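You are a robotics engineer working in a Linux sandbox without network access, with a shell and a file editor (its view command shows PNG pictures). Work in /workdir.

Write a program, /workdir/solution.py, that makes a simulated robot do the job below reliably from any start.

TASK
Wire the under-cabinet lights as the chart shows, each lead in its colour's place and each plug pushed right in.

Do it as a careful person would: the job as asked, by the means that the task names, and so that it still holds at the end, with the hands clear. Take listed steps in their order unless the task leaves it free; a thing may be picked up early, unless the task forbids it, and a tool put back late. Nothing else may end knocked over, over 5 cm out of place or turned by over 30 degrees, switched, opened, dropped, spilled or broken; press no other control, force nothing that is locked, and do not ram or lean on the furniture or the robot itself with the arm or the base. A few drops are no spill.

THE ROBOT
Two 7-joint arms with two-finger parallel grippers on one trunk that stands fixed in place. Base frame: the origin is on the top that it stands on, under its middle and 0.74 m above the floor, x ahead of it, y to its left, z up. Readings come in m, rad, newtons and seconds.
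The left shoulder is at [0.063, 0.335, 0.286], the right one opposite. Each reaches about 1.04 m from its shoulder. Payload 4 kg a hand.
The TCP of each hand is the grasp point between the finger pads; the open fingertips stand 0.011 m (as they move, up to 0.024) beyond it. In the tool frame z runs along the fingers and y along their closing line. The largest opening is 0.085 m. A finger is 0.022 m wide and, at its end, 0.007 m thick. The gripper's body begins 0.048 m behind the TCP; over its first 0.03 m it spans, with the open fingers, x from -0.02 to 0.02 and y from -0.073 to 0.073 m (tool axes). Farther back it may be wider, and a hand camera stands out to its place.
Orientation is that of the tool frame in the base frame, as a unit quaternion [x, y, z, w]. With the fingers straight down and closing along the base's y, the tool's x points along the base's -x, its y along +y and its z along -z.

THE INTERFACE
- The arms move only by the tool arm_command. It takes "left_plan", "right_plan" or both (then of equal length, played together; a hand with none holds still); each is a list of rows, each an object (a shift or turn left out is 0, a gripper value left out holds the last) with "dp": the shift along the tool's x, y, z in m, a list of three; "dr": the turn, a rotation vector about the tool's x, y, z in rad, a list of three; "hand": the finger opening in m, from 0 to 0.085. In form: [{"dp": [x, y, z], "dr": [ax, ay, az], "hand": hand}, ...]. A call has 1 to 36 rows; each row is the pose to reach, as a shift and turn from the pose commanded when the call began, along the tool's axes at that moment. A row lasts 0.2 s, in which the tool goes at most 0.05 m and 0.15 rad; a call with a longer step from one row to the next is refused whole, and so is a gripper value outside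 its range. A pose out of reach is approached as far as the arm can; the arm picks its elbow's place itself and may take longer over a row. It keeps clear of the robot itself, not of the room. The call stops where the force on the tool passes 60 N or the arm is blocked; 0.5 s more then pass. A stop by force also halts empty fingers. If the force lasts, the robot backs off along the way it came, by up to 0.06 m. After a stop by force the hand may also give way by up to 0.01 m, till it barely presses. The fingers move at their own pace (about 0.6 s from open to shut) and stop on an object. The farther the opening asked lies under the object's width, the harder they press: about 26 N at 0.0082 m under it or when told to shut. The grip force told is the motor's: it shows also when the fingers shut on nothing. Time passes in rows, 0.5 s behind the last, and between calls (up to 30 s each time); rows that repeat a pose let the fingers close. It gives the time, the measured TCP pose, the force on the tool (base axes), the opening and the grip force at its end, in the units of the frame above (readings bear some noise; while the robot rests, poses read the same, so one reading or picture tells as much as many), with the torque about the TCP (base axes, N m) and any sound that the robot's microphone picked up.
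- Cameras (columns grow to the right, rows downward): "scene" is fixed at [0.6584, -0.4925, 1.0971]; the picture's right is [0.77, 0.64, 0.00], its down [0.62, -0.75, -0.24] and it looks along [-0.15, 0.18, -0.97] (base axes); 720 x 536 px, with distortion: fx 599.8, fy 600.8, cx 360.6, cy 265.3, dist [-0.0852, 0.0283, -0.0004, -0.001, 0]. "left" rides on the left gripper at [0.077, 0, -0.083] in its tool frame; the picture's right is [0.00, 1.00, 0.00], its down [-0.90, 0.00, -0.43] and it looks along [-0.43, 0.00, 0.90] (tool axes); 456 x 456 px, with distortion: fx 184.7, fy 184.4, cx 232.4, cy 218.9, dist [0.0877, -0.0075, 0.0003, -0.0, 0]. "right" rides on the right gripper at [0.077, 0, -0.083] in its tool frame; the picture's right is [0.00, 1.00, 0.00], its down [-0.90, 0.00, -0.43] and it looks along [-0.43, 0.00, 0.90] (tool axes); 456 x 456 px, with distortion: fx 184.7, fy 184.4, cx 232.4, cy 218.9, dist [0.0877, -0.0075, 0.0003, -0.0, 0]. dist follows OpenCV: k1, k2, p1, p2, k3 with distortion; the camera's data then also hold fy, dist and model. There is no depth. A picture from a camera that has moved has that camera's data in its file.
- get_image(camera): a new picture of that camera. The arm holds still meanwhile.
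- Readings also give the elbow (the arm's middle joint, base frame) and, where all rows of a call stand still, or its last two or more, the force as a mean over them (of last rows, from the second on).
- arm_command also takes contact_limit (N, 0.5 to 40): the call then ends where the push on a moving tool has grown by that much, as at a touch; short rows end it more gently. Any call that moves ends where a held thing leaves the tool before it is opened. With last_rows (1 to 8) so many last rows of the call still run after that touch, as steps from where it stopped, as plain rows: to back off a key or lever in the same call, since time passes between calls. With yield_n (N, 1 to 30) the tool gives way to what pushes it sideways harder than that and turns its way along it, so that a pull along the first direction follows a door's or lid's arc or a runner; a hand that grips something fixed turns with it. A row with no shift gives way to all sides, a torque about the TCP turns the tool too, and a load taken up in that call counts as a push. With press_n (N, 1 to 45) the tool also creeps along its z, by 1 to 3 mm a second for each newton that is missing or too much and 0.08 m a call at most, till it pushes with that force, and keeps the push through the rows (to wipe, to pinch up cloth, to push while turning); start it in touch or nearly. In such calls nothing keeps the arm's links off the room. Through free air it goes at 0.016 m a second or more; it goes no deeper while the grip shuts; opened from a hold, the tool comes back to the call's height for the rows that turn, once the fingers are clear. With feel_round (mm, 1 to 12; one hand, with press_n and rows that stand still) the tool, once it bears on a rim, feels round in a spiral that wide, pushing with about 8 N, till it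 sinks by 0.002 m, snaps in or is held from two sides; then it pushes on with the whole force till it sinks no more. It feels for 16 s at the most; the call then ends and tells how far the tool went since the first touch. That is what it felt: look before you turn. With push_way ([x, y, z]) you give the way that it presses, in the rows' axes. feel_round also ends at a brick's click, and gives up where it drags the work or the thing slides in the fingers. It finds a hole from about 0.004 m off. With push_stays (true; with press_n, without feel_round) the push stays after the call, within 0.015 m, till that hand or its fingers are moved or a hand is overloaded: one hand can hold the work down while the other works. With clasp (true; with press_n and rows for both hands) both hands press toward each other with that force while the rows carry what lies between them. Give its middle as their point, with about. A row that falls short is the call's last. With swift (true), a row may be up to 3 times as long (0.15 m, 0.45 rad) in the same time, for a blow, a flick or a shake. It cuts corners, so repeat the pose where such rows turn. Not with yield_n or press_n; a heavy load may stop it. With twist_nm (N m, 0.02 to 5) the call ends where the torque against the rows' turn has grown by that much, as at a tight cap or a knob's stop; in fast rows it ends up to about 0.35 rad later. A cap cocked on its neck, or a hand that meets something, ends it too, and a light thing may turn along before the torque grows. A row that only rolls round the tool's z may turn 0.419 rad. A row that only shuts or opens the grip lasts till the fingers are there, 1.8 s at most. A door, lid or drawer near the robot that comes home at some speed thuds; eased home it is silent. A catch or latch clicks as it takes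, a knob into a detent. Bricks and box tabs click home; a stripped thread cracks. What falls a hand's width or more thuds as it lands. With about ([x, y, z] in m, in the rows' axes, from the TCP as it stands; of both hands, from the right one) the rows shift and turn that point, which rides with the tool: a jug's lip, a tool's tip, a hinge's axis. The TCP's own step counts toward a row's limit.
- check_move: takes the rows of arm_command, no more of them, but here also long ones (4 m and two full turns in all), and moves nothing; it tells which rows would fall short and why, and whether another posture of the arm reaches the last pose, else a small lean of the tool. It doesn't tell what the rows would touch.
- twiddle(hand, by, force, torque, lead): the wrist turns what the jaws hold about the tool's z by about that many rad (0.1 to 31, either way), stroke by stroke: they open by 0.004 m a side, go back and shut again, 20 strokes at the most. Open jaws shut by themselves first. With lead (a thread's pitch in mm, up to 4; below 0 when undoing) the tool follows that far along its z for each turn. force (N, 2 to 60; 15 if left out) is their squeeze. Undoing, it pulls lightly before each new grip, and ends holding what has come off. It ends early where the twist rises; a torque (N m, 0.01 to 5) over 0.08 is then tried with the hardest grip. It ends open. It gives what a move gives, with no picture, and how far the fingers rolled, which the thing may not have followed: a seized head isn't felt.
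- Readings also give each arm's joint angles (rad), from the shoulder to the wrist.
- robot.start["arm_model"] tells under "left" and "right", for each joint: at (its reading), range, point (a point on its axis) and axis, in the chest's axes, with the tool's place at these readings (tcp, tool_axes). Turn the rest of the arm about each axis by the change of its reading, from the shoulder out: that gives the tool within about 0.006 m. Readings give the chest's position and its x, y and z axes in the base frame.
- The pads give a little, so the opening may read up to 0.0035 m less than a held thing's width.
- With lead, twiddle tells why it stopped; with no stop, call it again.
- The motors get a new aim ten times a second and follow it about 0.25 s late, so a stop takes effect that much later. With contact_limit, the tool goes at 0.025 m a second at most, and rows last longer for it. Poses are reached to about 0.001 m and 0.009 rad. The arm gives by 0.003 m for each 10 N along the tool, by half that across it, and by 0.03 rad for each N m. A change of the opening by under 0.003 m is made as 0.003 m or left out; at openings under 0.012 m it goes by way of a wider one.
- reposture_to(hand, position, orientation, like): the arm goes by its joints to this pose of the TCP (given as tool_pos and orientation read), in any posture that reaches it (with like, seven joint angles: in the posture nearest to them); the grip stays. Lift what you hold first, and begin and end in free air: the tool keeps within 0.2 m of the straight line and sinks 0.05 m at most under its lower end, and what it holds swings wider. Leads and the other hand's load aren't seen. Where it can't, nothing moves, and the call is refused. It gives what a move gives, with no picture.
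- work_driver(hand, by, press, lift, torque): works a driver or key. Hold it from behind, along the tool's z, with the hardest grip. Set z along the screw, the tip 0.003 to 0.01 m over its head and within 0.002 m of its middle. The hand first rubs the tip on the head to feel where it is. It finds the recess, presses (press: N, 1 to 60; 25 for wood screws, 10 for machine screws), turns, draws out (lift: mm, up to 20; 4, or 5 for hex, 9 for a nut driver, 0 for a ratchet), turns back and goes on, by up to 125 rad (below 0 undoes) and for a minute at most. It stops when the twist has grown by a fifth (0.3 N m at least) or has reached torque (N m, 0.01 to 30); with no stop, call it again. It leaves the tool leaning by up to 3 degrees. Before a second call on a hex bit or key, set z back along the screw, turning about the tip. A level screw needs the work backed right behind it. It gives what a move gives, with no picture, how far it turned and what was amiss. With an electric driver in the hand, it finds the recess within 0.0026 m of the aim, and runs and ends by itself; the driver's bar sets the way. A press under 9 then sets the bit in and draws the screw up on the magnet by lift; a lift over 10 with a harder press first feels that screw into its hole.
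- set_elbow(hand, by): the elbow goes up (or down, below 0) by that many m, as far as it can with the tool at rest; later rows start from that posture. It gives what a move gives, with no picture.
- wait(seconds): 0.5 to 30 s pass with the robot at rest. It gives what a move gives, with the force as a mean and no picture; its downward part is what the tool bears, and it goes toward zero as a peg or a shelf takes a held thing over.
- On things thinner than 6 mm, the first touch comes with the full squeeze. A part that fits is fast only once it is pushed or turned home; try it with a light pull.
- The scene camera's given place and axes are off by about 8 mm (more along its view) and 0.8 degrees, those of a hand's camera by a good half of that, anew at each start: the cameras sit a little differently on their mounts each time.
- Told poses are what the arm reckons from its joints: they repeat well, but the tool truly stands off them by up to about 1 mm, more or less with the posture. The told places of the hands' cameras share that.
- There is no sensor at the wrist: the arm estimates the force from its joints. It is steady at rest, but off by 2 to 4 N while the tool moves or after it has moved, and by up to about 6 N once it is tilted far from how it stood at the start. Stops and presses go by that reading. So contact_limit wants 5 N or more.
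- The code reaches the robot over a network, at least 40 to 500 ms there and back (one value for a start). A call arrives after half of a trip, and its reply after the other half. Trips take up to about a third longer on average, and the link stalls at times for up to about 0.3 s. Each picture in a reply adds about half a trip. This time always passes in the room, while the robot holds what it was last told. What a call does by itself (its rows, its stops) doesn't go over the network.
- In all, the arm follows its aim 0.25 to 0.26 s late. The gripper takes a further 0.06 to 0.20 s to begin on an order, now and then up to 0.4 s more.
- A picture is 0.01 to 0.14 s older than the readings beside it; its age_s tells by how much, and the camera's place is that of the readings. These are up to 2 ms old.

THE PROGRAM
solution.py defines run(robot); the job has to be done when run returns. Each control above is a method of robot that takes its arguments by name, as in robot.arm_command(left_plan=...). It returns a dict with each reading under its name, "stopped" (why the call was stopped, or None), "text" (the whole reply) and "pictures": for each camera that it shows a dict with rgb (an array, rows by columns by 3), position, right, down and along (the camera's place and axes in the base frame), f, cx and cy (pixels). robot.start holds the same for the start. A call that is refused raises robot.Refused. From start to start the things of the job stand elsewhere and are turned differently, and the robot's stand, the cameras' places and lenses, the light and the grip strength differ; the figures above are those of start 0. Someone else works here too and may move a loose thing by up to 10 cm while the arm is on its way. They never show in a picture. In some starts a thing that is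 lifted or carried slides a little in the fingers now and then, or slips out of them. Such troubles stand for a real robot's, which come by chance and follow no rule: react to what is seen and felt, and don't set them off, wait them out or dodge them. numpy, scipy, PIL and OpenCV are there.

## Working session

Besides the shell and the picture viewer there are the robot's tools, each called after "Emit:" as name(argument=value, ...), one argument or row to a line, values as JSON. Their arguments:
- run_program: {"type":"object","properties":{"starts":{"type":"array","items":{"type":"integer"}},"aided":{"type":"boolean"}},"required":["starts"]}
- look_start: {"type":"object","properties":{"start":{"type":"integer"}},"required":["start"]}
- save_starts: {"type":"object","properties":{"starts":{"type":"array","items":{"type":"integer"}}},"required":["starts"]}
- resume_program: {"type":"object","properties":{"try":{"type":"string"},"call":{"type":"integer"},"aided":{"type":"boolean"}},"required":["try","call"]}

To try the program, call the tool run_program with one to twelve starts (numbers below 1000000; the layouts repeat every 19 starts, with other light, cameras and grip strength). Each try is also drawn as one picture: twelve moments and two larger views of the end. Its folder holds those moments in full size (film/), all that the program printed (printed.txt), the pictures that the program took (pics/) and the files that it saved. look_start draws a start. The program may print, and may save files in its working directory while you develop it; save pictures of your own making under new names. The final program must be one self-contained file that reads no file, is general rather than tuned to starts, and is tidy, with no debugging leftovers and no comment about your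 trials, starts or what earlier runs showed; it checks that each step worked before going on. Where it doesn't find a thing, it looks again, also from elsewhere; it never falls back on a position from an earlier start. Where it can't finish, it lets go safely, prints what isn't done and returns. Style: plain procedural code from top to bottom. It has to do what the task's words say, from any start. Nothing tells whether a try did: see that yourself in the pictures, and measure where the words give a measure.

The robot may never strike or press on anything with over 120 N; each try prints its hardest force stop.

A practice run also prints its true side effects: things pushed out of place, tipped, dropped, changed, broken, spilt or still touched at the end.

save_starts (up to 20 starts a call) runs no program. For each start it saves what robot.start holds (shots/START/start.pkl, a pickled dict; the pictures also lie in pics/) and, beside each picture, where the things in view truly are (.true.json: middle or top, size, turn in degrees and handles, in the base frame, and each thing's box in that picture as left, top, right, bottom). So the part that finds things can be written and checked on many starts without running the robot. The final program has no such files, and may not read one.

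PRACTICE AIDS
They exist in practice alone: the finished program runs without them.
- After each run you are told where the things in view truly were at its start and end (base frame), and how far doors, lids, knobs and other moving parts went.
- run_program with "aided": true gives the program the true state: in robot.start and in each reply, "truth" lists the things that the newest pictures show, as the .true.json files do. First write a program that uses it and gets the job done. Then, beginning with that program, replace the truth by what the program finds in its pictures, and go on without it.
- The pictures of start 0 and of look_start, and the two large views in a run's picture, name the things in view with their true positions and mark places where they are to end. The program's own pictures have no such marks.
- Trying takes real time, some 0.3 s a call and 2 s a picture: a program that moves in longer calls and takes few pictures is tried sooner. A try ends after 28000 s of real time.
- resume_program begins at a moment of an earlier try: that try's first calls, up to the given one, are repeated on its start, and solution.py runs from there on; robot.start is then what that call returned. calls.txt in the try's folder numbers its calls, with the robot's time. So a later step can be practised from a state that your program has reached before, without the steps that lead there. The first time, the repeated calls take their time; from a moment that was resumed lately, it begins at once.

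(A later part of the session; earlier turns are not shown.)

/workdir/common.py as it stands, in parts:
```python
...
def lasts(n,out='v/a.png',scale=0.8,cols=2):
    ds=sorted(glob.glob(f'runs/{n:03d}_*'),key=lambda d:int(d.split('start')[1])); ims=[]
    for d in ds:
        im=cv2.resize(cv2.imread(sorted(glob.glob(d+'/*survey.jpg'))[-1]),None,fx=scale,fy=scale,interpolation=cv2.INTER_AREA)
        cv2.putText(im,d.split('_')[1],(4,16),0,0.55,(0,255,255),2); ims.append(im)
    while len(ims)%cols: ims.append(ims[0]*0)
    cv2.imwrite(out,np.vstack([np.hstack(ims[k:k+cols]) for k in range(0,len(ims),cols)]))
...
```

Emit:
run_program(
  starts=[76,78,80,81,85,86,92,90,83,84,88,91],
)

```text
start 76: the program ran to its end; ended at 664 s after 308 calls; force stops 0; side effects: none; picture: runs/027_start76/film.png
truly, at the start (base frame, m): black lead middle [0.175, -0.248, 0.003]; black plug middle [0.264, -0.266, 0.007], turned 105.0 degrees; black plug middle [0.263, -0.226, 0.007], turned -94.0 degrees; blue lead middle [0.46, -0.275, 0.003]; blue plug middle [0.551, -0.265, 0.007], turned 114.0 degrees; blue plug middle [0.537, -0.228, 0.007], turned -74.0 degrees; white lead middle [0.778, -0.217, 0.002]; white plug middle [0.666, -0.26, 0.007], turned 114.0 degrees; white plug middle [0.65, -0.223, 0.007], turned -70.0 degrees; white lead middle [0.29, -0.341, 0.002]; white plug middle [0.414, -0.355, 0.007], turned 96.0 degrees; white plug middle [0.413, -0.315, 0.007], turned -92.0 degrees; white lead middle [0.651, -0.333, 0.002]; white plug middle [0.527, -0.353, 0.007], turned 93.0 degrees; white plug middle [0.527, -0.313, 0.007], turned -95.0 degrees; wiring chart middle [0.501, 0.055, 0.133], turned 0.0 degrees
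truly, at the end (base frame, m): black lead middle [0.309, -0.286, 0.018]; black plug middle [0.343, -0.199, 0.032], turned 6.0 degrees; black plug middle [0.278, -0.199, 0.032], turned 44.0 degrees; blue lead middle [0.404, -0.283, 0.024]; blue plug middle [0.45, -0.199, 0.032], turned 0.0 degrees; blue plug middle [0.387, -0.199, 0.031], turned 91.0 degrees; white lead middle [0.717, -0.293, 0.014]; white plug middle [0.865, -0.199, 0.032], turned -5.0 degrees; white lead middle [0.586, -0.313, 0.016]; white plug middle [0.665, -0.199, 0.031], turned 115.0 degrees; white plug middle [0.492, -0.199, 0.032], turned 24.0 degrees; white lead middle [0.649, -0.307, 0.015]; white plug middle [0.533, -0.199, 0.032], turned -19.0 degrees; white plug middle [0.765, -0.199, 0.032], turned -91.0 degrees; leaflet middle [0.54, 0.271, 0.133], turned 180.0 degrees; wiring chart middle [0.501, 0.055, 0.133], turned 0.0 degrees
STEPS ++++++c+pc+++|

start 78: the program ran to its end; ended at 639 s after 253 calls; force stops 0; side effects: none; picture: runs/027_start78/film.png
truly, at the start (base frame, m): black lead middle [0.183, -0.237, 0.003]; black plug middle [0.265, -0.278, 0.007], turned 89.0 degrees; black plug middle [0.274, -0.239, 0.007], turned -110.0 degrees; blue lead middle [0.365, -0.247, 0.003]; blue plug middle [0.451, -0.279, 0.007], turned 92.0 degrees; blue plug middle [0.456, -0.239, 0.007], turned -111.0 degrees; white lead middle [0.663, -0.307, 0.002]; white plug middle [0.542, -0.34, 0.007], turned 103.0 degrees; white plug middle [0.538, -0.3, 0.007], turned -95.0 degrees; white lead middle [0.351, -0.359, 0.002]; white plug middle [0.476, -0.367, 0.007], turned 99.0 degrees; white plug middle [0.472, -0.327, 0.007], turned -89.0 degrees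; white lead middle [0.805, -0.283, 0.003]; white plug middle [0.682, -0.304, 0.007], turned 84.0 degrees; white plug middle [0.681, -0.264, 0.007], turned -96.0 degrees; wiring chart middle [0.554, 0.045, 0.133], turned 2.0 degrees
truly, at the end (base frame, m): black lead middle [0.308, -0.286, 0.018]; black plug middle [0.278, -0.199, 0.032], turned 36.0 degrees; blue lead middle [0.416, -0.286, 0.018]; blue plug middle [0.45, -0.199, 0.032], turned 9.0 degrees; blue plug middle [0.387, -0.199, 0.032], turned 119.0 degrees; white lead middle [0.649, -0.307, 0.015]; white plug middle [0.533, -0.199, 0.032], turned -57.0 degrees; white plug middle [0.765, -0.199, 0.032], turned -50.0 degrees; white lead middle [0.579, -0.315, 0.016]; white plug middle [0.665, -0.199, 0.032], turned 39.0 degrees; white plug middle [0.492, -0.199, 0.032], turned 142.0 degrees; white lead middle [0.72, -0.294, 0.015]; white plug middle [0.574, -0.199, 0.032], turned -23.0 degrees; white plug middle [0.864, -0.199, 0.031], turned -6.0 degrees; leaflet middle [0.54, 0.271, 0.133], turned 180.0 degrees; wiring chart middle [0.554, 0.045, 0.133], turned 2.0 degrees
STEPS ++++++++++|

start 80: the program ran to its end; ended at 784 s after 349 calls; force stops 0; side effects: none; picture: runs/027_start80/film.png
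truly, at the start (base frame, m): black lead middle [0.169, -0.262, 0.003]; black plug middle [0.254, -0.296, 0.007], turned 96.0 degrees; black plug middle [0.26, -0.256, 0.007], turned -105.0 degrees; blue lead middle [0.43, -0.237, 0.003]; blue plug middle [0.518, -0.261, 0.007], turned 97.0 degrees; blue plug middle [0.52, -0.221, 0.007], turned -105.0 degrees; white lead middle [0.733, -0.234, 0.002]; white plug middle [0.609, -0.256, 0.007], turned 94.0 degrees; white plug middle [0.609, -0.215, 0.007], turned -94.0 degrees; white lead middle [0.317, -0.332, 0.002]; white plug middle [0.442, -0.348, 0.007], turned 94.0 degrees; white plug middle [0.441, -0.309, 0.007], turned -92.0 degrees; white lead middle [0.761, -0.348, 0.002]; white plug middle [0.636, -0.363, 0.007], turned 90.0 degrees; white plug middle [0.638, -0.322, 0.007], turned -97.0 degrees; wiring chart middle [0.592, 0.028, 0.133], turned -3.0 degrees
truly, at the end (base frame, m): black lead middle [0.309, -0.286, 0.018]; blue lead middle [0.456, -0.266, 0.024]; blue plug middle [0.45, -0.199, 0.031], turned 7.0 degrees; blue plug middle [0.387, -0.199, 0.031], turned -150.0 degrees; white lead middle [0.723, -0.295, 0.013]; white plug middle [0.575, -0.199, 0.031], turned 4.0 degrees; white plug middle [0.864, -0.199, 0.031], turned -5.0 degrees; white lead middle [0.585, -0.313, 0.014]; white plug middle [0.664, -0.199, 0.032], turned 19.0 degrees; white plug middle [0.492, -0.199, 0.032], turned 15.0 degrees; white lead middle [0.649, -0.307, 0.014]; white plug middle [0.533, -0.199, 0.032], turned -16.0 degrees; white plug middle [0.765, -0.199, 0.031], turned -5.0 degrees; leaflet middle [0.54, 0.271, 0.133], turned 180.0 degrees; wiring chart middle [0.592, 0.028, 0.133], turned -3.0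 degrees
STEPS ++++++c?cpc+c+R++|

start 81: the program ran to its end; ended at 720 s after 315 calls; force stops 0; side effects: none; picture: runs/027_start81/film.png
truly, at the start (base frame, m): black lead middle [0.216, -0.274, 0.003]; black plug middle [0.298, -0.313, 0.007], turned 90.0 degrees; black plug middle [0.307, -0.275, 0.007], turned -109.0 degrees; blue lead middle [0.434, -0.332, 0.003]; blue plug middle [0.525, -0.322, 0.007], turned 115.0 degrees; blue plug middle [0.51, -0.285, 0.007], turned -72.0 degrees; white lead middle [0.737, -0.343, 0.003]; white plug middle [0.616, -0.31, 0.007], turned 68.0 degrees; white plug middle [0.632, -0.274, 0.007], turned 68.0 degrees; white lead middle [0.327, -0.418, 0.002]; white plug middle [0.451, -0.397, 0.007], turned -74.0 degrees; white plug middle [0.439, -0.359, 0.007], turned -73.0 degrees; white lead middle [0.784, -0.331, 0.004]; white plug middle [0.69, -0.408, 0.007], turned 105.0 degrees; white plug middle [0.662, -0.376, 0.007], turned 35.0 degrees; wiring chart middle [0.522, -0.003, 0.133], turned -3.0 degrees
truly, at the end (base frame, m): black lead middle [0.309, -0.336, 0.019]; black plug middle [0.343, -0.248, 0.031], turned 3.0 degrees; black plug middle [0.278, -0.249, 0.032], turned 8.0 degrees; blue lead middle [0.456, -0.311, 0.029]; blue plug middle [0.45, -0.249, 0.031], turned 2.0 degrees; blue plug middle [0.388, -0.249, 0.031], turned 7.0 degrees; white lead middle [0.718, -0.345, 0.015]; white plug middle [0.574, -0.249, 0.031], turned -160.0 degrees; white plug middle [0.865, -0.249, 0.032], turned -4.0 degrees; white lead middle [0.584, -0.364, 0.016]; white plug middle [0.492, -0.249, 0.032], turned 154.0 degrees; white lead middle [0.651, -0.337, 0.021]; white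 plug middle [0.533, -0.249, 0.032], turned 27.0 degrees; white plug middle [0.765, -0.249, 0.032], turned 168.0 degrees; leaflet middle [0.54, 0.221, 0.133], turned 180.0 degrees; wiring chart middle [0.522, -0.003, 0.133], turned -3.0 degrees
STEPS +R+++v+++cv+++|

start 85: the program ran to its end; ended at 774 s after 342 calls; force stops 0; side effects: none; picture: runs/027_start85/film.png
truly, at the start (base frame, m): black lead middle [0.209, -0.263, 0.003]; black plug middle [0.285, -0.314, 0.007], turned 77.0 degrees; black plug middle [0.299, -0.277, 0.007], turned -117.0 degrees; blue lead middle [0.489, -0.34, 0.003]; blue plug middle [0.578, -0.368, 0.007], turned 96.0 degrees; blue plug middle [0.576, -0.329, 0.007], turned -93.0 degrees; white lead middle [0.767, -0.272, 0.002]; white plug middle [0.656, -0.322, 0.007], turned 115.0 degrees; white plug middle [0.64, -0.285, 0.007], turned -69.0 degrees; white lead middle [0.353, -0.355, 0.003]; white plug middle [0.464, -0.403, 0.007], turned 65.0 degrees; white plug middle [0.481, -0.367, 0.007], turned -119.0 degrees; white lead middle [0.783, -0.394, 0.002]; white plug middle [0.659, -0.413, 0.007], turned 92.0 degrees; white plug middle [0.659, -0.372, 0.007], turned -95.0 degrees; wiring chart middle [0.631, 0.009, 0.133], turned -1.0 degrees
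truly, at the end (base frame, m): black lead middle [0.359, -0.336, 0.018]; black plug middle [0.393, -0.249, 0.032], turned 14.0 degrees; black plug middle [0.328, -0.248, 0.031], turned -3.0 degrees; blue lead middle [0.455, -0.335, 0.017]; blue plug middle [0.499, -0.249, 0.031], turned -13.0 degrees; blue plug middle [0.437, -0.249, 0.032], turned 107.0 degrees; white lead middle [0.771, -0.344, 0.014]; white plug middle [0.624, -0.249, 0.032], turned -81.0 degrees; white plug middle [0.915, -0.249, 0.032], turned -3.0 degrees; white lead middle [0.638, -0.364, 0.016]; white plug middle [0.714, -0.249, 0.032], turned 22.0 degrees; white plug middle [0.542, -0.249, 0.032], turned 76.0 degrees; white lead middle [0.699, -0.357, 0.015]; white plug middle [0.583, -0.249, 0.032], turned -10.0 degrees; white plug middle [0.815, -0.249, 0.032], turned -8.0 degrees; leaflet middle [0.59, 0.221, 0.133], turned 180.0 degrees
STEPS +++v+++cpc+c+?++|

start 86: the program ran to its end; ended at 583 s after 252 calls; force stops 0; side effects: none; picture: runs/027_start86/film.png
truly, at the start (base frame, m): black lead middle [0.245, -0.225, 0.003]; black plug middle [0.329, -0.259, 0.007], turned 93.0 degrees; black plug middle [0.336, -0.22, 0.007], turned -106.0 degrees; blue lead middle [0.461, -0.309, 0.003]; blue plug middle [0.549, -0.284, 0.007], turned 129.0 degrees; blue plug middle [0.53, -0.249, 0.007], turned -76.0 degrees; white lead middle [0.741, -0.236, 0.002]; white plug middle [0.621, -0.26, 0.007], turned 101.0 degrees; white plug middle [0.615, -0.22, 0.007], turned -83.0 degrees; white lead middle [0.258, -0.368, 0.002]; white plug middle [0.383, -0.355, 0.007], turned 108.0 degrees; white plug middle [0.372, -0.317, 0.007], turned -79.0 degrees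; white lead middle [0.697, -0.363, 0.002]; white plug middle [0.571, -0.367, 0.007], turned 86.0 degrees; white plug middle [0.577, -0.327, 0.007], turned -102.0 degrees; wiring chart middle [0.61, 0.045, 0.133], turned 0.0 degrees
truly, at the end (base frame, m): black lead middle [0.308, -0.286, 0.019]; black plug middle [0.342, -0.199, 0.032], turned 8.0 degrees; black plug middle [0.278, -0.199, 0.032], turned 18.0 degrees; blue lead middle [0.417, -0.286, 0.017]; blue plug middle [0.45, -0.199, 0.032], turned 15.0 degrees; blue plug middle [0.387, -0.199, 0.031], turned -164.0 degrees; white lead middle [0.718, -0.294, 0.014]; white plug middle [0.574, -0.199, 0.032], turned -152.0 degrees; white plug middle [0.865, -0.199, 0.031], turned -5.0 degrees; white lead middle [0.587, -0.31, 0.015]; white plug middle [0.665, -0.199, 0.032], turned 16.0 degrees; white plug middle [0.492, -0.199, 0.032], turned 32.0 degrees; white lead middle [0.65, -0.307, 0.016]; white plug middle [0.533, -0.199, 0.032], turned -5.0 degrees; white plug middle [0.765, -0.199, 0.032], turned -8.0 degrees; leaflet middle [0.54, 0.271, 0.133], turned 180.0 degrees
STEPS ++++++++++|

start 92: the program ran to its end; ended at 1197 s after 546 calls; force stops 1, the hardest at 60 N; side effects: none; picture: runs/027_start92/film.png
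truly, at the start (base frame, m): black lead middle [0.218, -0.263, 0.003]; black plug middle [0.306, -0.287, 0.007], turned 102.0 degrees; black plug middle [0.308, -0.247, 0.007], turned -99.0 degrees; blue lead middle [0.453, -0.242, 0.003]; blue plug middle [0.537, -0.278, 0.007], turned 89.0 degrees; blue plug middle [0.544, -0.239, 0.007], turned -113.0 degrees; white lead middle [0.811, -0.258, 0.002]; white plug middle [0.686, -0.257, 0.007], turned 83.0 degrees; white plug middle [0.693, -0.217, 0.007], turned -105.0 degrees; white lead middle [0.394, -0.332, 0.002]; white plug middle [0.513, -0.37, 0.007], turned 84.0 degrees; white plug middle [0.519, -0.331, 0.007], turned -103.0 degrees; white lead middle [0.782, -0.328, 0.002]; white plug middle [0.659, -0.352, 0.007], turned 95.0 degrees; white plug middle [0.658, -0.312, 0.007], turned -93.0 degrees; wiring chart middle [0.575, 0.056, 0.133], turned -1.0 degrees
truly, at the end (base frame, m): black lead middle [0.309, -0.286, 0.018]; black plug middle [0.343, -0.198, 0.032], turned 8.0 degrees; black plug middle [0.278, -0.198, 0.031], turned 13.0 degrees; blue lead middle [0.417, -0.286, 0.017]; blue plug middle [0.45, -0.198, 0.032], turned 6.0 degrees; blue plug middle [0.387, -0.198, 0.031], turned 29.0 degrees; white lead middle [0.723, -0.287, 0.019]; white plug middle [0.864, -0.199, 0.031], turned 178.0 degrees; white plug middle [0.574, -0.199, 0.032], turned 14.0 degrees; white lead middle [0.589, -0.312, 0.012]; white plug middle [0.665, -0.199, 0.03], turned -46.0 degrees; white plug middle [0.492, -0.198, 0.031], turned 171.0 degrees; white lead middle [0.651, -0.307, 0.014]; white plug middle [0.533, -0.198, 0.031], turned 10.0 degrees; white plug middle [0.765, -0.199, 0.032], turned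 -10.0 degrees; leaflet middle [0.54, 0.271, 0.133], turned 180.0 degrees
STEPS ++++pR+|dd+++++|s??f?fvrx|d??f?fvR+??f?f+|

start 90: the program ran to its end; ended at 890 s after 423 calls; force stops 0; side effects: none; picture: runs/027_start90/film.png
truly, at the start (base frame, m): black lead middle [0.266, -0.279, 0.003]; black plug middle [0.347, -0.321, 0.007], turned 88.0 degrees; black plug middle [0.357, -0.282, 0.007], turned -109.0 degrees; blue lead middle [0.426, -0.268, 0.005]; blue plug middle [0.505, -0.306, 0.007], turned 75.0 degrees; blue plug middle [0.517, -0.268, 0.007], turned 82.0 degrees; white lead middle [0.786, -0.298, 0.003]; white plug middle [0.667, -0.326, 0.007], turned 103.0 degrees; white plug middle [0.659, -0.286, 0.007], turned -80.0 degrees; white lead middle [0.47, -0.319, 0.002]; white plug middle [0.595, -0.313, 0.007], turned 105.0 degrees; white plug middle [0.587, -0.274, 0.007], turned -83.0 degrees; white lead middle [0.872, -0.341, 0.002]; white plug middle [0.746, -0.349, 0.007], turned 90.0 degrees; white plug middle [0.75, -0.309, 0.007], turned -103.0 degrees; wiring chart middle [0.491, -0.011, 0.133], turned 0.0 degrees
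truly, at the end (base frame, m): black lead middle [0.359, -0.336, 0.018]; black plug middle [0.393, -0.248, 0.031], turned 5.0 degrees; black plug middle [0.328, -0.248, 0.032], turned 32.0 degrees; blue lead middle [0.436, -0.322, 0.021]; blue plug middle [0.5, -0.249, 0.032], turned -1.0 degrees; blue plug middle [0.437, -0.249, 0.031], turned 68.0 degrees; white lead middle [0.651, -0.292, 0.018]; white plug middle [0.581, -0.25, 0.03], turned 12.0 degrees; white plug middle [0.815, -0.249, 0.031], turned -3.0 degrees; white lead middle [0.629, -0.365, 0.012]; white plug middle [0.715, -0.248, 0.031], turned -165.0 degrees; white plug middle [0.542, -0.249, 0.03], turned -160.0 degrees; white lead middle [0.776, -0.347, 0.013]; white plug middle [0.914, -0.249, 0.031], turned -1.0 degrees; leaflet middle [0.59, 0.221, 0.133], turned 180.0 degrees; wiring chart middle [0.491, -0.011, 0.133], turned 0.0 degrees
STEPS ++++pccpc++cR+gcrx|Rdc++|

start 83: the program ran to its end; ended at 1110 s after 475 calls; force stops 0; side effects: none; picture: runs/027_start83/film.png
truly, at the start (base frame, m): black lead middle [0.192, -0.233, 0.003]; black plug middle [0.28, -0.255, 0.007], turned 102.0 degrees; black plug middle [0.282, -0.215, 0.007], turned -97.0 degrees; blue lead middle [0.439, -0.242, 0.003]; blue plug middle [0.527, -0.264, 0.007], turned 97.0 degrees; blue plug middle [0.528, -0.225, 0.007], turned -105.0 degrees; white lead middle [0.813, -0.229, 0.002]; white plug middle [0.691, -0.258, 0.007], turned 97.0 degrees; white plug middle [0.688, -0.218, 0.007], turned -90.0 degrees; white lead middle [0.275, -0.332, 0.002]; white plug middle [0.4, -0.342, 0.007], turned 97.0 degrees; white plug middle [0.397, -0.303, 0.007], turned -90.0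 degrees; white lead middle [0.615, -0.344, 0.002]; white plug middle [0.492, -0.372, 0.007], turned 97.0 degrees; white plug middle [0.49, -0.331, 0.007], turned -91.0 degrees; wiring chart middle [0.632, 0.03, 0.133], turned 1.0 degrees
truly, at the end (base frame, m): black lead middle [0.308, -0.28, 0.019]; black plug middle [0.278, -0.198, 0.031], turned 8.0 degrees; black plug middle [0.343, -0.198, 0.031], turned 0.0 degrees; blue lead middle [0.417, -0.286, 0.017]; blue plug middle [0.45, -0.198, 0.031], turned 3.0 degrees; blue plug middle [0.388, -0.199, 0.031], turned 19.0 degrees; white lead middle [0.721, -0.295, 0.014]; white plug middle [0.574, -0.199, 0.031], turned 7.0 degrees; white plug middle [0.865, -0.199, 0.031], turned -5.0 degrees; white lead middle [0.577, -0.315, 0.017]; white plug middle [0.492, -0.199, 0.03], turned 22.0 degrees; white plug middle [0.665, -0.198, 0.031], turned 1.0 degrees; white lead middle [0.649, -0.307, 0.015]; white plug middle [0.533, -0.199, 0.032], turned -9.0 degrees; white plug middle [0.765, -0.199, 0.032], turned -19.0 degrees; leaflet middle [0.54, 0.271, 0.133], turned 180.0 degrees
STEPS +++R+++??f?fccpc+cgcrx|Rdc+cR+|

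start 84: the program ran to its end; ended at 777 s after 351 calls; force stops 0; side effects: none; picture: runs/027_start84/film.png
truly, at the start (base frame, m): black lead middle [0.17, -0.239, 0.003]; black plug middle [0.259, -0.257, 0.007], turned 105.0 degrees; black plug middle [0.259, -0.217, 0.007], turned -95.0 degrees; blue lead middle [0.366, -0.295, 0.003]; blue plug middle [0.452, -0.264, 0.007], turned 130.0 degrees; blue plug middle [0.431, -0.231, 0.007], turned -65.0 degrees; white lead middle [0.787, -0.234, 0.002]; white plug middle [0.663, -0.253, 0.007], turned 93.0 degrees; white plug middle [0.663, -0.212, 0.007], turned -95.0 degrees; white lead middle [0.38, -0.349, 0.003]; white plug middle [0.505, -0.365, 0.007], turned -88.0 degrees; white plug middle [0.503, -0.325, 0.007], turned -86.0 degrees; white lead middle [0.696, -0.285, 0.002]; white plug middle [0.588, -0.284, 0.007], turned 110.0 degrees; white plug middle [0.576, -0.245, 0.007], turned -78.0 degrees; wiring chart middle [0.467, 0.032, 0.133], turned -2.0 degrees
truly, at the end (base frame, m): black lead middle [0.308, -0.286, 0.019]; black plug middle [0.343, -0.199, 0.032], turned 8.0 degrees; black plug middle [0.278, -0.199, 0.032], turned 27.0 degrees; blue lead middle [0.416, -0.286, 0.018]; blue plug middle [0.45, -0.199, 0.032], turned 10.0 degrees; blue plug middle [0.387, -0.199, 0.032], turned 23.0 degrees; white lead middle [0.747, -0.243, 0.016]; white plug middle [0.574, -0.199, 0.03], turned 8.0 degrees; white plug middle [0.865, -0.199, 0.032], turned -7.0 degrees; white lead middle [0.577, -0.315, 0.016]; white plug middle [0.665, -0.199, 0.032], turned 123.0 degrees; white plug middle [0.492, -0.199, 0.032], turned 154.0 degrees; white lead middle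 [0.635, -0.302, 0.015]; white plug middle [0.533, -0.199, 0.032], turned -15.0 degrees; white plug middle [0.765, -0.199, 0.032], turned -145.0 degrees; leaflet middle [0.54, 0.271, 0.133], turned 180.0 degrees
STEPS +++rx|d+Mv+++++++|

start 88: the program ran to its end; ended at 676 s after 303 calls; force stops 0; side effects: none; picture: runs/027_start88/film.png
truly, at the start (base frame, m): black lead middle [0.318, -0.243, 0.003]; black plug middle [0.408, -0.262, 0.007], turned 32.0 degrees; black plug middle [0.407, -0.222, 0.007], turned -122.0 degrees; blue lead middle [0.411, -0.257, 0.003]; blue plug middle [0.494, -0.276, 0.007], turned 86.0 degrees; blue plug middle [0.5, -0.237, 0.007], turned 123.0 degrees; white lead middle [0.785, -0.221, 0.002]; white plug middle [0.671, -0.266, 0.007], turned 110.0 degrees; white plug middle [0.658, -0.228, 0.007], turned -73.0 degrees; white lead middle [0.3, -0.377, 0.002]; white plug middle [0.422, -0.347, 0.007], turned -67.0 degrees; white plug middle [0.407, -0.311, 0.007], turned -67.0 degrees; white lead middle [0.693, -0.382, 0.001]; white plug middle [0.582, -0.324, 0.007], turned 53.0 degrees; white plug middle [0.606, -0.292, 0.007], turned 53.0 degrees; wiring chart middle [0.532, 0.043, 0.133], turned -3.0 degrees
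truly, at the end (base frame, m): black lead middle [0.309, -0.286, 0.019]; black plug middle [0.343, -0.199, 0.032], turned 11.0 degrees; black plug middle [0.278, -0.199, 0.032], turned 64.0 degrees; blue lead middle [0.393, -0.272, 0.016]; blue plug middle [0.45, -0.199, 0.031], turned 7.0 degrees; blue plug middle [0.387, -0.199, 0.031], turned 117.0 degrees; white lead middle [0.733, -0.286, 0.019]; white plug middle [0.575, -0.199, 0.031], turned 0.0 degrees; white plug middle [0.865, -0.199, 0.031], turned -4.0 degrees; white lead middle [0.584, -0.314, 0.017]; white plug middle [0.665, -0.199, 0.032], turned 8.0 degrees; white plug middle [0.491, -0.199, 0.032], turned 18.0 degrees; white lead middle [0.65, -0.307, 0.015]; white plug middle [0.533, -0.199, 0.032], turned -18.0 degrees; white plug middle [0.765, -0.199, 0.032], turned -7.0 degrees; leaflet middle [0.54, 0.271, 0.133], turned 180.0 degrees
STEPS +++++++pc+c++|

start 91: the program ran to its end; ended at 689 s after 312 calls; force stops 0; side effects: none; picture: runs/027_start91/film.png
truly, at the start (base frame, m): black lead middle [0.245, -0.226, 0.015]; black plug middle [0.329, -0.251, 0.009], turned 70.0 degrees; black plug middle [0.331, -0.223, 0.007], turned 94.0 degrees; blue lead middle [0.432, -0.223, 0.003]; blue plug middle [0.507, -0.271, 0.007], turned 71.0 degrees; blue plug middle [0.523, -0.234, 0.007], turned -120.0 degrees; white lead middle [0.781, -0.257, 0.002]; white plug middle [0.655, -0.259, 0.007], turned 85.0 degrees; white plug middle [0.661, -0.219, 0.007], turned -103.0 degrees; white lead middle [0.284, -0.26, 0.002]; white plug middle [0.405, -0.295, 0.007], turned 94.0 degrees; white plug middle [0.409, -0.256, 0.007], turned -103.0 degrees; white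 lead middle [0.688, -0.367, 0.002]; white plug middle [0.565, -0.346, 0.007], turned 72.0 degrees; white plug middle [0.578, -0.307, 0.007], turned -121.0 degrees; wiring chart middle [0.62, 0.05, 0.133], turned -3.0 degrees
truly, at the end (base frame, m): black lead middle [0.31, -0.286, 0.017]; black plug middle [0.343, -0.199, 0.032], turned 12.0 degrees; black plug middle [0.278, -0.198, 0.031], turned -173.0 degrees; blue lead middle [0.381, -0.227, 0.019]; blue plug middle [0.449, -0.199, 0.032], turned 99.0 degrees; blue plug middle [0.387, -0.199, 0.032], turned 140.0 degrees; white lead middle [0.719, -0.294, 0.014]; white plug middle [0.574, -0.199, 0.031], turned 2.0 degrees; white plug middle [0.865, -0.199, 0.031], turned -4.0 degrees; white lead middle [0.551, -0.308, 0.012]; white plug middle [0.664, -0.199, 0.031], turned -12.0 degrees; white plug middle [0.492, -0.199, 0.031], turned -179.0 degrees; white lead middle [0.649, -0.307, 0.014]; white plug middle [0.533, -0.199, 0.032], turned -12.0 degrees; white plug middle [0.765, -0.199, 0.031], turned -50.0 degrees; leaflet middle [0.54, 0.271, 0.133], turned 180.0 degrees
STEPS +R+++++??fc+c+++|
```

```bash
cd /workdir; for d in runs/027_*; do echo $(basename $d) $(grep SOCKETS $d/log.txt | tail -1 | sed "s/'[a-zA-Z0-9 ]*': //g") $(grep DOUBT $d/log.txt | awk '{print $NF}'); done; grep -n -B6 -A3 "passed its limit\|blocked" runs/027_start92/log.txt | cut -c1-220; python3 -c "
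from common import *
lasts(27,scale=0.78)"
```

```text
027_start76 SOCKETS {-1.3, -1.1, -1.0, -0.8, -1.2, -1.1, -1.2, -1.0, -0.7, -0.9} seated 10 pops 0 set() -8.0 -41.7
027_start78 SOCKETS {-1.2, -1.1, -0.8, -0.5, -1.0, -1.1, -1.1, -0.4, -0.4, -0.3} seated 10 pops 0 set() -12.1 -40.6
027_start80 SOCKETS {-1.3, -1.6, -0.9, -0.4, -1.2, -1.1, -1.0, -1.0, -0.9, -0.8} seated 10 pops 0 set() -31.1 -41.4
027_start81 SOCKETS {-1.4, -1.5, -1.0, -1.0, -1.9, -1.8, -1.6, -1.6, -2.0, -1.5} seated 10 pops 0 set() -25.0 -24.8
027_start83 SOCKETS {-1.3, -1.0, -1.3, -0.7, -1.0, -1.3, -1.2, -1.0, -1.3, 0.2} seated 10 pops 0 set() -3.2 -42.2
027_start84 SOCKETS {-1.4, -1.6, -1.6, -0.8, -1.3, -1.6, -1.3, -0.6, -0.9, -0.5} seated 10 pops 0 set() 18.0 -28.6 -41.3
027_start85 SOCKETS {-1.0, -1.2, -1.5, -0.1, -0.8, -0.8, -0.7, -0.7, -0.2, 0.1} seated 10 pops 0 set() -22.2 -40.4
027_start86 SOCKETS {-1.3, -1.3, -1.1, -0.9, -1.5, -1.6, -1.5, -1.3, -1.4, -0.4} seated 10 pops 0 set() -28.8 -42.1
027_start88 SOCKETS {-1.3, -1.1, -1.3, -0.9, -1.4, -1.5, -0.8, -0.6, -0.5, -0.3} seated 10 pops 0 set() -36.0 -40.8
027_start90 SOCKETS {-1.5, -1.3, -1.9, -1.2, -1.2, -2.5, -1.1, -1.1, -1.2, -0.6} seated 10 pops 0 set() -15.1 -24.4
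027_start91 SOCKETS {-0.9, -1.4, -2.0, -0.7, -1.6, -1.6, -1.6, -1.0, 0.4, -0.3} seated 10 pops 0 set() -20.9 -41.0
027_start92 SOCKETS {-0.4, -1.4, -1.4, -0.8, -1.4, -1.4, -1.4, -1.2, -1.4, -1.1} seated 10 pops 0 set() -25.7 -18.0 -6.8
97-  #113 t=249 survey [330.2, -357.5, 175.2] F [-0.8, 1.7, 1.6] o 0.0235 0.1 q3 -0.017
98-LEADS 10 white 2 [] 5(0.93,0.92) 13(0.90,0.84) 8.2s
99-  #115 t=263 look_closely [578.5, -315.8, 90.4] F [-1.1, -0.1, 0.0] o 0.0235 0.1 q3 0.297
100-CLOSE 11 0.77 c33/50 [0.0, 4.0, 4.0] [655.0, -311.7] -178 [2.5, 0.7]
101-  #117 t=266 come_down [659.8, -311.3, 75.1] F [0.0, 0.9, -0.3] o 0.0235 0.1 q3 0.309
102-  #118 t=268 come_down [660.0, -310.9, 26.8] F [-1.3, -0.2, 3.2] o 0.0241 0.4 q3 0.288
103:  #119 t=270 pick_up [658.6, -314.5, 29.9] F [0.1, 1.2, 0.0] o 0.0128 0.1 q3 0.293 stops so far: 1, the hardest at 60 N stopped in row 1 (right hand): the force on the tool passed its limit at 60 N (the reading
104-  #120 t=273 pick_up [658.3, -317.6, 86.8] F [-2.1, 1.8, -1.9] o 0.0133 0.4 q3 0.304 stops so far: 1, the hardest at 60 N
105-  #121 t=276 pick_up [658.5, -315.7, 30.8] F [0.8, 0.4, 0.7] o 0.0133 0.0 q3 0.279 stops so far: 1, the hardest at 60 N
106-  #122 t=277 let_go [659.1, -315.4, 31.9] F [1.1, 0.5, 0.2] o 0.022 0.0 q3 0.279 stops so far: 1, the hardest at 60 N
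```

View /workdir/v/a.png

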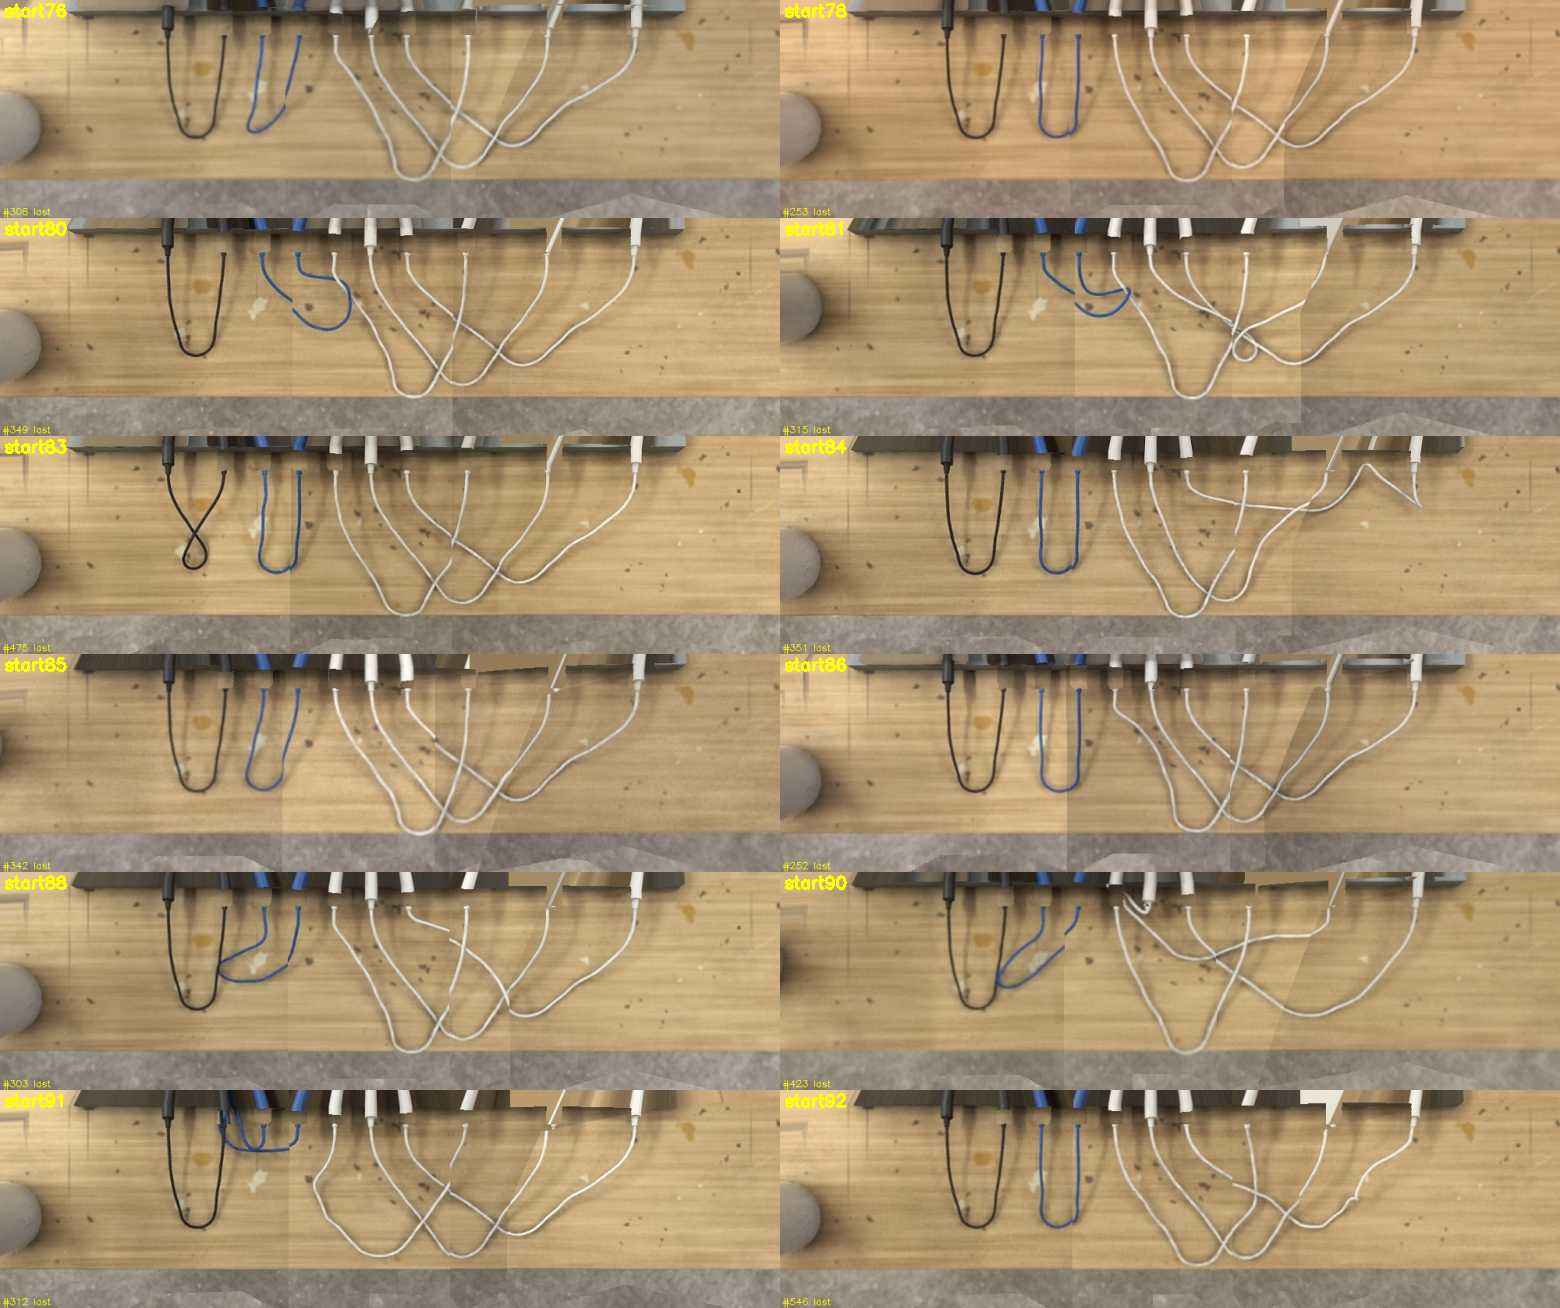

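```bash
cd /workdir && wc -l src/*.py && cat src/00_head.py src/10_motion.py
```

```text
   65 src/00_head.py
  119 src/10_motion.py
   72 src/20_camera.py
  129 src/30_rail.py
  326 src/40_leads.py
  449 src/50_handle.py
  156 src/90_run.py
 1316 total
"""Wire the under-cabinet lights as the chart shows, with the right hand and its camera."""
import cv2
import numpy as np
from scipy.ndimage import maximum_filter, minimum_filter
from scipy.optimize import least_squares, minimize
from scipy.spatial.transform import Rotation

# The rail, in m from the driver's socket: x along the rail, y into the sockets.
SOCKETS = {
    "driver OUT": 0.0, "dimmer IN": 0.065, "dimmer OUT": 0.109, "splitter IN": 0.172,
    "splitter 1": 0.214, "splitter 2": 0.255, "splitter 3": 0.296,
    "light 1": 0.387, "light 2": 0.487, "light 3": 0.587,
}
SOCKET_Z = 0.031
BOX_TOP = 0.043
PLATE = (-0.127, 0.648, -0.002, 0.088)
BENCH_EDGE = -0.218
SAFE_OUT = 0.178

# What the chart shows, in an order in which wired leads cover little of the loose ones.
CHART = [
    ("blue", "dimmer OUT", "splitter IN"),
    ("white", "splitter 3", "light 3"),
    ("white", "splitter 2", "light 2"),
    ("white", "splitter 1", "light 1"),
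    ("black", "driver OUT", "dimmer IN"),
]

# A plug, in m from the middle of its body.
PLUG_RADIUS = 0.007
BODY_HALF = 0.0137
PLUG_HALF = 0.023
SEATED_OUT = 0.0125
CABLE_RADIUS = 0.002
CABLE_LENGTH = {"black": 0.275, "blue": 0.275, "white": 0.412}

# The robot.
SHOULDER = np.array([0.06, -0.333, 0.286])
WRIST_TO_TCP = 0.31
FINGER_END = 0.024
CAMERA_IN_TOOL = np.array([0.077, 0.0, -0.083])
NARROW = 0.024
HOVER_Z = 0.09
DOWN = np.diag([-1.0, 1.0, -1.0])
UP = np.array([0.0, 0.0, 1.0])

state = {}


def turn(vector):
    return Rotation.from_rotvec(vector).as_matrix()


def unit(vector):
    return np.asarray(vector, float) / np.linalg.norm(vector)


def level(heading):
    return np.array([np.cos(heading), np.sin(heading), 0.0])


def wrap(angle):
    return (angle + np.pi) % (2 * np.pi) - np.pi


# ---------------------------------------------------------------- moving the arms

def pose(side="right"):
    reply = state["reply"]
    return (np.array(reply[side + "_tool_pos"], float),
            Rotation.from_quat(reply[side + "_orientation"]).as_matrix())


def tool_axes(heading, pitch=0.0, roll=0.0):
    """Fingers down, camera on the far side from the heading; pitch swings the fingers towards the heading."""
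    return Rotation.from_euler("ZXY", [heading, roll, -pitch]).as_matrix() @ DOWN


def wrist_from_shoulder(place, axes):
    return place - WRIST_TO_TCP * axes[:, 2] - SHOULDER


def lean_and_spin(place, axes):
    """The tool's lean from upright, and its heading counted within the one turn that the wrist has."""
    axis = np.cross(-UP, axes[:, 2])
    size = np.linalg.norm(axis)
    lean = axis * (np.arctan2(size, -axes[2, 2]) / size if size > 1e-9 else 1.0)
    upright = turn(-lean) @ axes
    wrist = wrist_from_shoulder(place, axes)
    bearing = np.arctan2(wrist[1], wrist[0])
    return lean, bearing + (np.arctan2(-upright[1, 0], -upright[0, 0]) - bearing) % (2 * np.pi)


def strain(place, axes):
    """How far a pose lies outside what the right arm reaches with ease (0 inside), in m."""
    wrist = wrist_from_shoulder(place, axes)
    reach = np.linalg.norm(wrist)
    spin = lean_and_spin(place, axes)[1] - np.arctan2(wrist[1], wrist[0])
    return (max(0.0, reach - 0.70) + max(0.0, 0.275 - np.hypot(wrist[0], wrist[1]))
            + 0.2 * max(0.0, abs(spin - np.pi) - 2.65))


def listen(reply):
    """Keep the reply, and count the plugs that were heard to pop out."""
    state["reply"] = reply
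    state["pops"] += heard("pop")
    return reply


def heard(sound):
    return str(state["reply"].get("heard")).count(sound)


def command(robot, rows, side="right", **options):
    return listen(robot.arm_command(**{side + "_plan": rows}, **options))


def move(robot, way, side="right", step=0.045, opening=None, **options):
    """Go through the poses of way; True if the last one was reached.

    Rows count from the arm's aim. That is kept track of, and taken from the readings where they disagree in free air."""
    start = state["aim"].get(side) or pose(side)
    poses = []
    for (p0, a0), (p1, a1) in zip([start] + way, way):
        (lean0, spin0), (lean1, spin1) = lean_and_spin(p0, a0), lean_and_spin(p1, a1)
        spin = spin1 - spin0 if side == "right" else wrap(spin1 - spin0)
        count = max(np.linalg.norm(p1 - p0) / step, np.hypot(np.linalg.norm(lean1 - lean0), spin) / 0.135, 1)
        count = int(np.ceil(count))
        for share in np.arange(1, count + 1) / count:
            poses.append((p0 + share * (p1 - p0),
                          turn(lean0 + share * (lean1 - lean0)) @ turn(UP * (spin0 + share * spin)) @ DOWN))
    for first in range(0, len(poses), 20):
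        part = poses[first:first + 20]
        rows = [{"dp": (start[1].T @ (p - start[0])).tolist(),
                 "dr": Rotation.from_matrix(start[1].T @ a).as_rotvec().tolist()} for p, a in part]
        if opening is not None:
            rows[0]["hand"] = opening
        reply = command(robot, rows, side, **options)
        start = state["aim"][side] = part[-1]
        miss = np.linalg.norm(pose(side)[0] - start[0])
        if reply["stopped"] or miss > 0.006:
            state["aim"][side] = None
            return False
    if miss > 0.0018 and start[0][2] > FINGER_END + 0.016:
        state["aim"][side] = None
    return True


def set_fingers(robot, opening):
    return command(robot, [{"hand": opening}])["right_opening"]


def park_left_hand(robot):
    """Up from over the chart, then back and aside."""
    place, axes = pose("left")
    raised = np.array([min(place[0], 0.48), place[1], 0.37])
    move(robot, [(raised, axes)], "left")
    move(robot, [(np.array([0.36, 0.25, 0.39]), axes)], "left")


def ready_right_hand(robot):
    """Into the posture from which the wrist can turn to every plug."""
    orientation = Rotation.from_matrix(tool_axes(np.pi / 2)).as_quat().tolist()
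    listen(robot.reposture_to(hand="right", position=[0.45, -0.50, 0.32], orientation=orientation,
                              like=[-0.4, 0.3, 0.0, 1.5, 0.0, 1.35, -1.15]))
    state["aim"]["right"] = None


def raise_elbow(robot):
    if abs(state["reply"]["right_joint angles"][2]) > 0.4:
        listen(robot.set_elbow(hand="right", by=0.15))


def camera_pose(target, eye, axes):
    """The tool's pose with its camera at eye, swung round target as far as the arm's reach needs."""
    options = []
    for roll in np.radians(np.arange(-45, 46, 3)):
        swing = turn([0.0, -roll, 0.0])
        place = target + swing @ (eye - target - axes @ CAMERA_IN_TOOL)
        place[2] = max(place[2], HOVER_Z)
        options.append((strain(place, swing @ axes) + 0.01 * abs(roll), place, swing @ axes))
    return min(options, key=lambda option: option[0])[1:]
```

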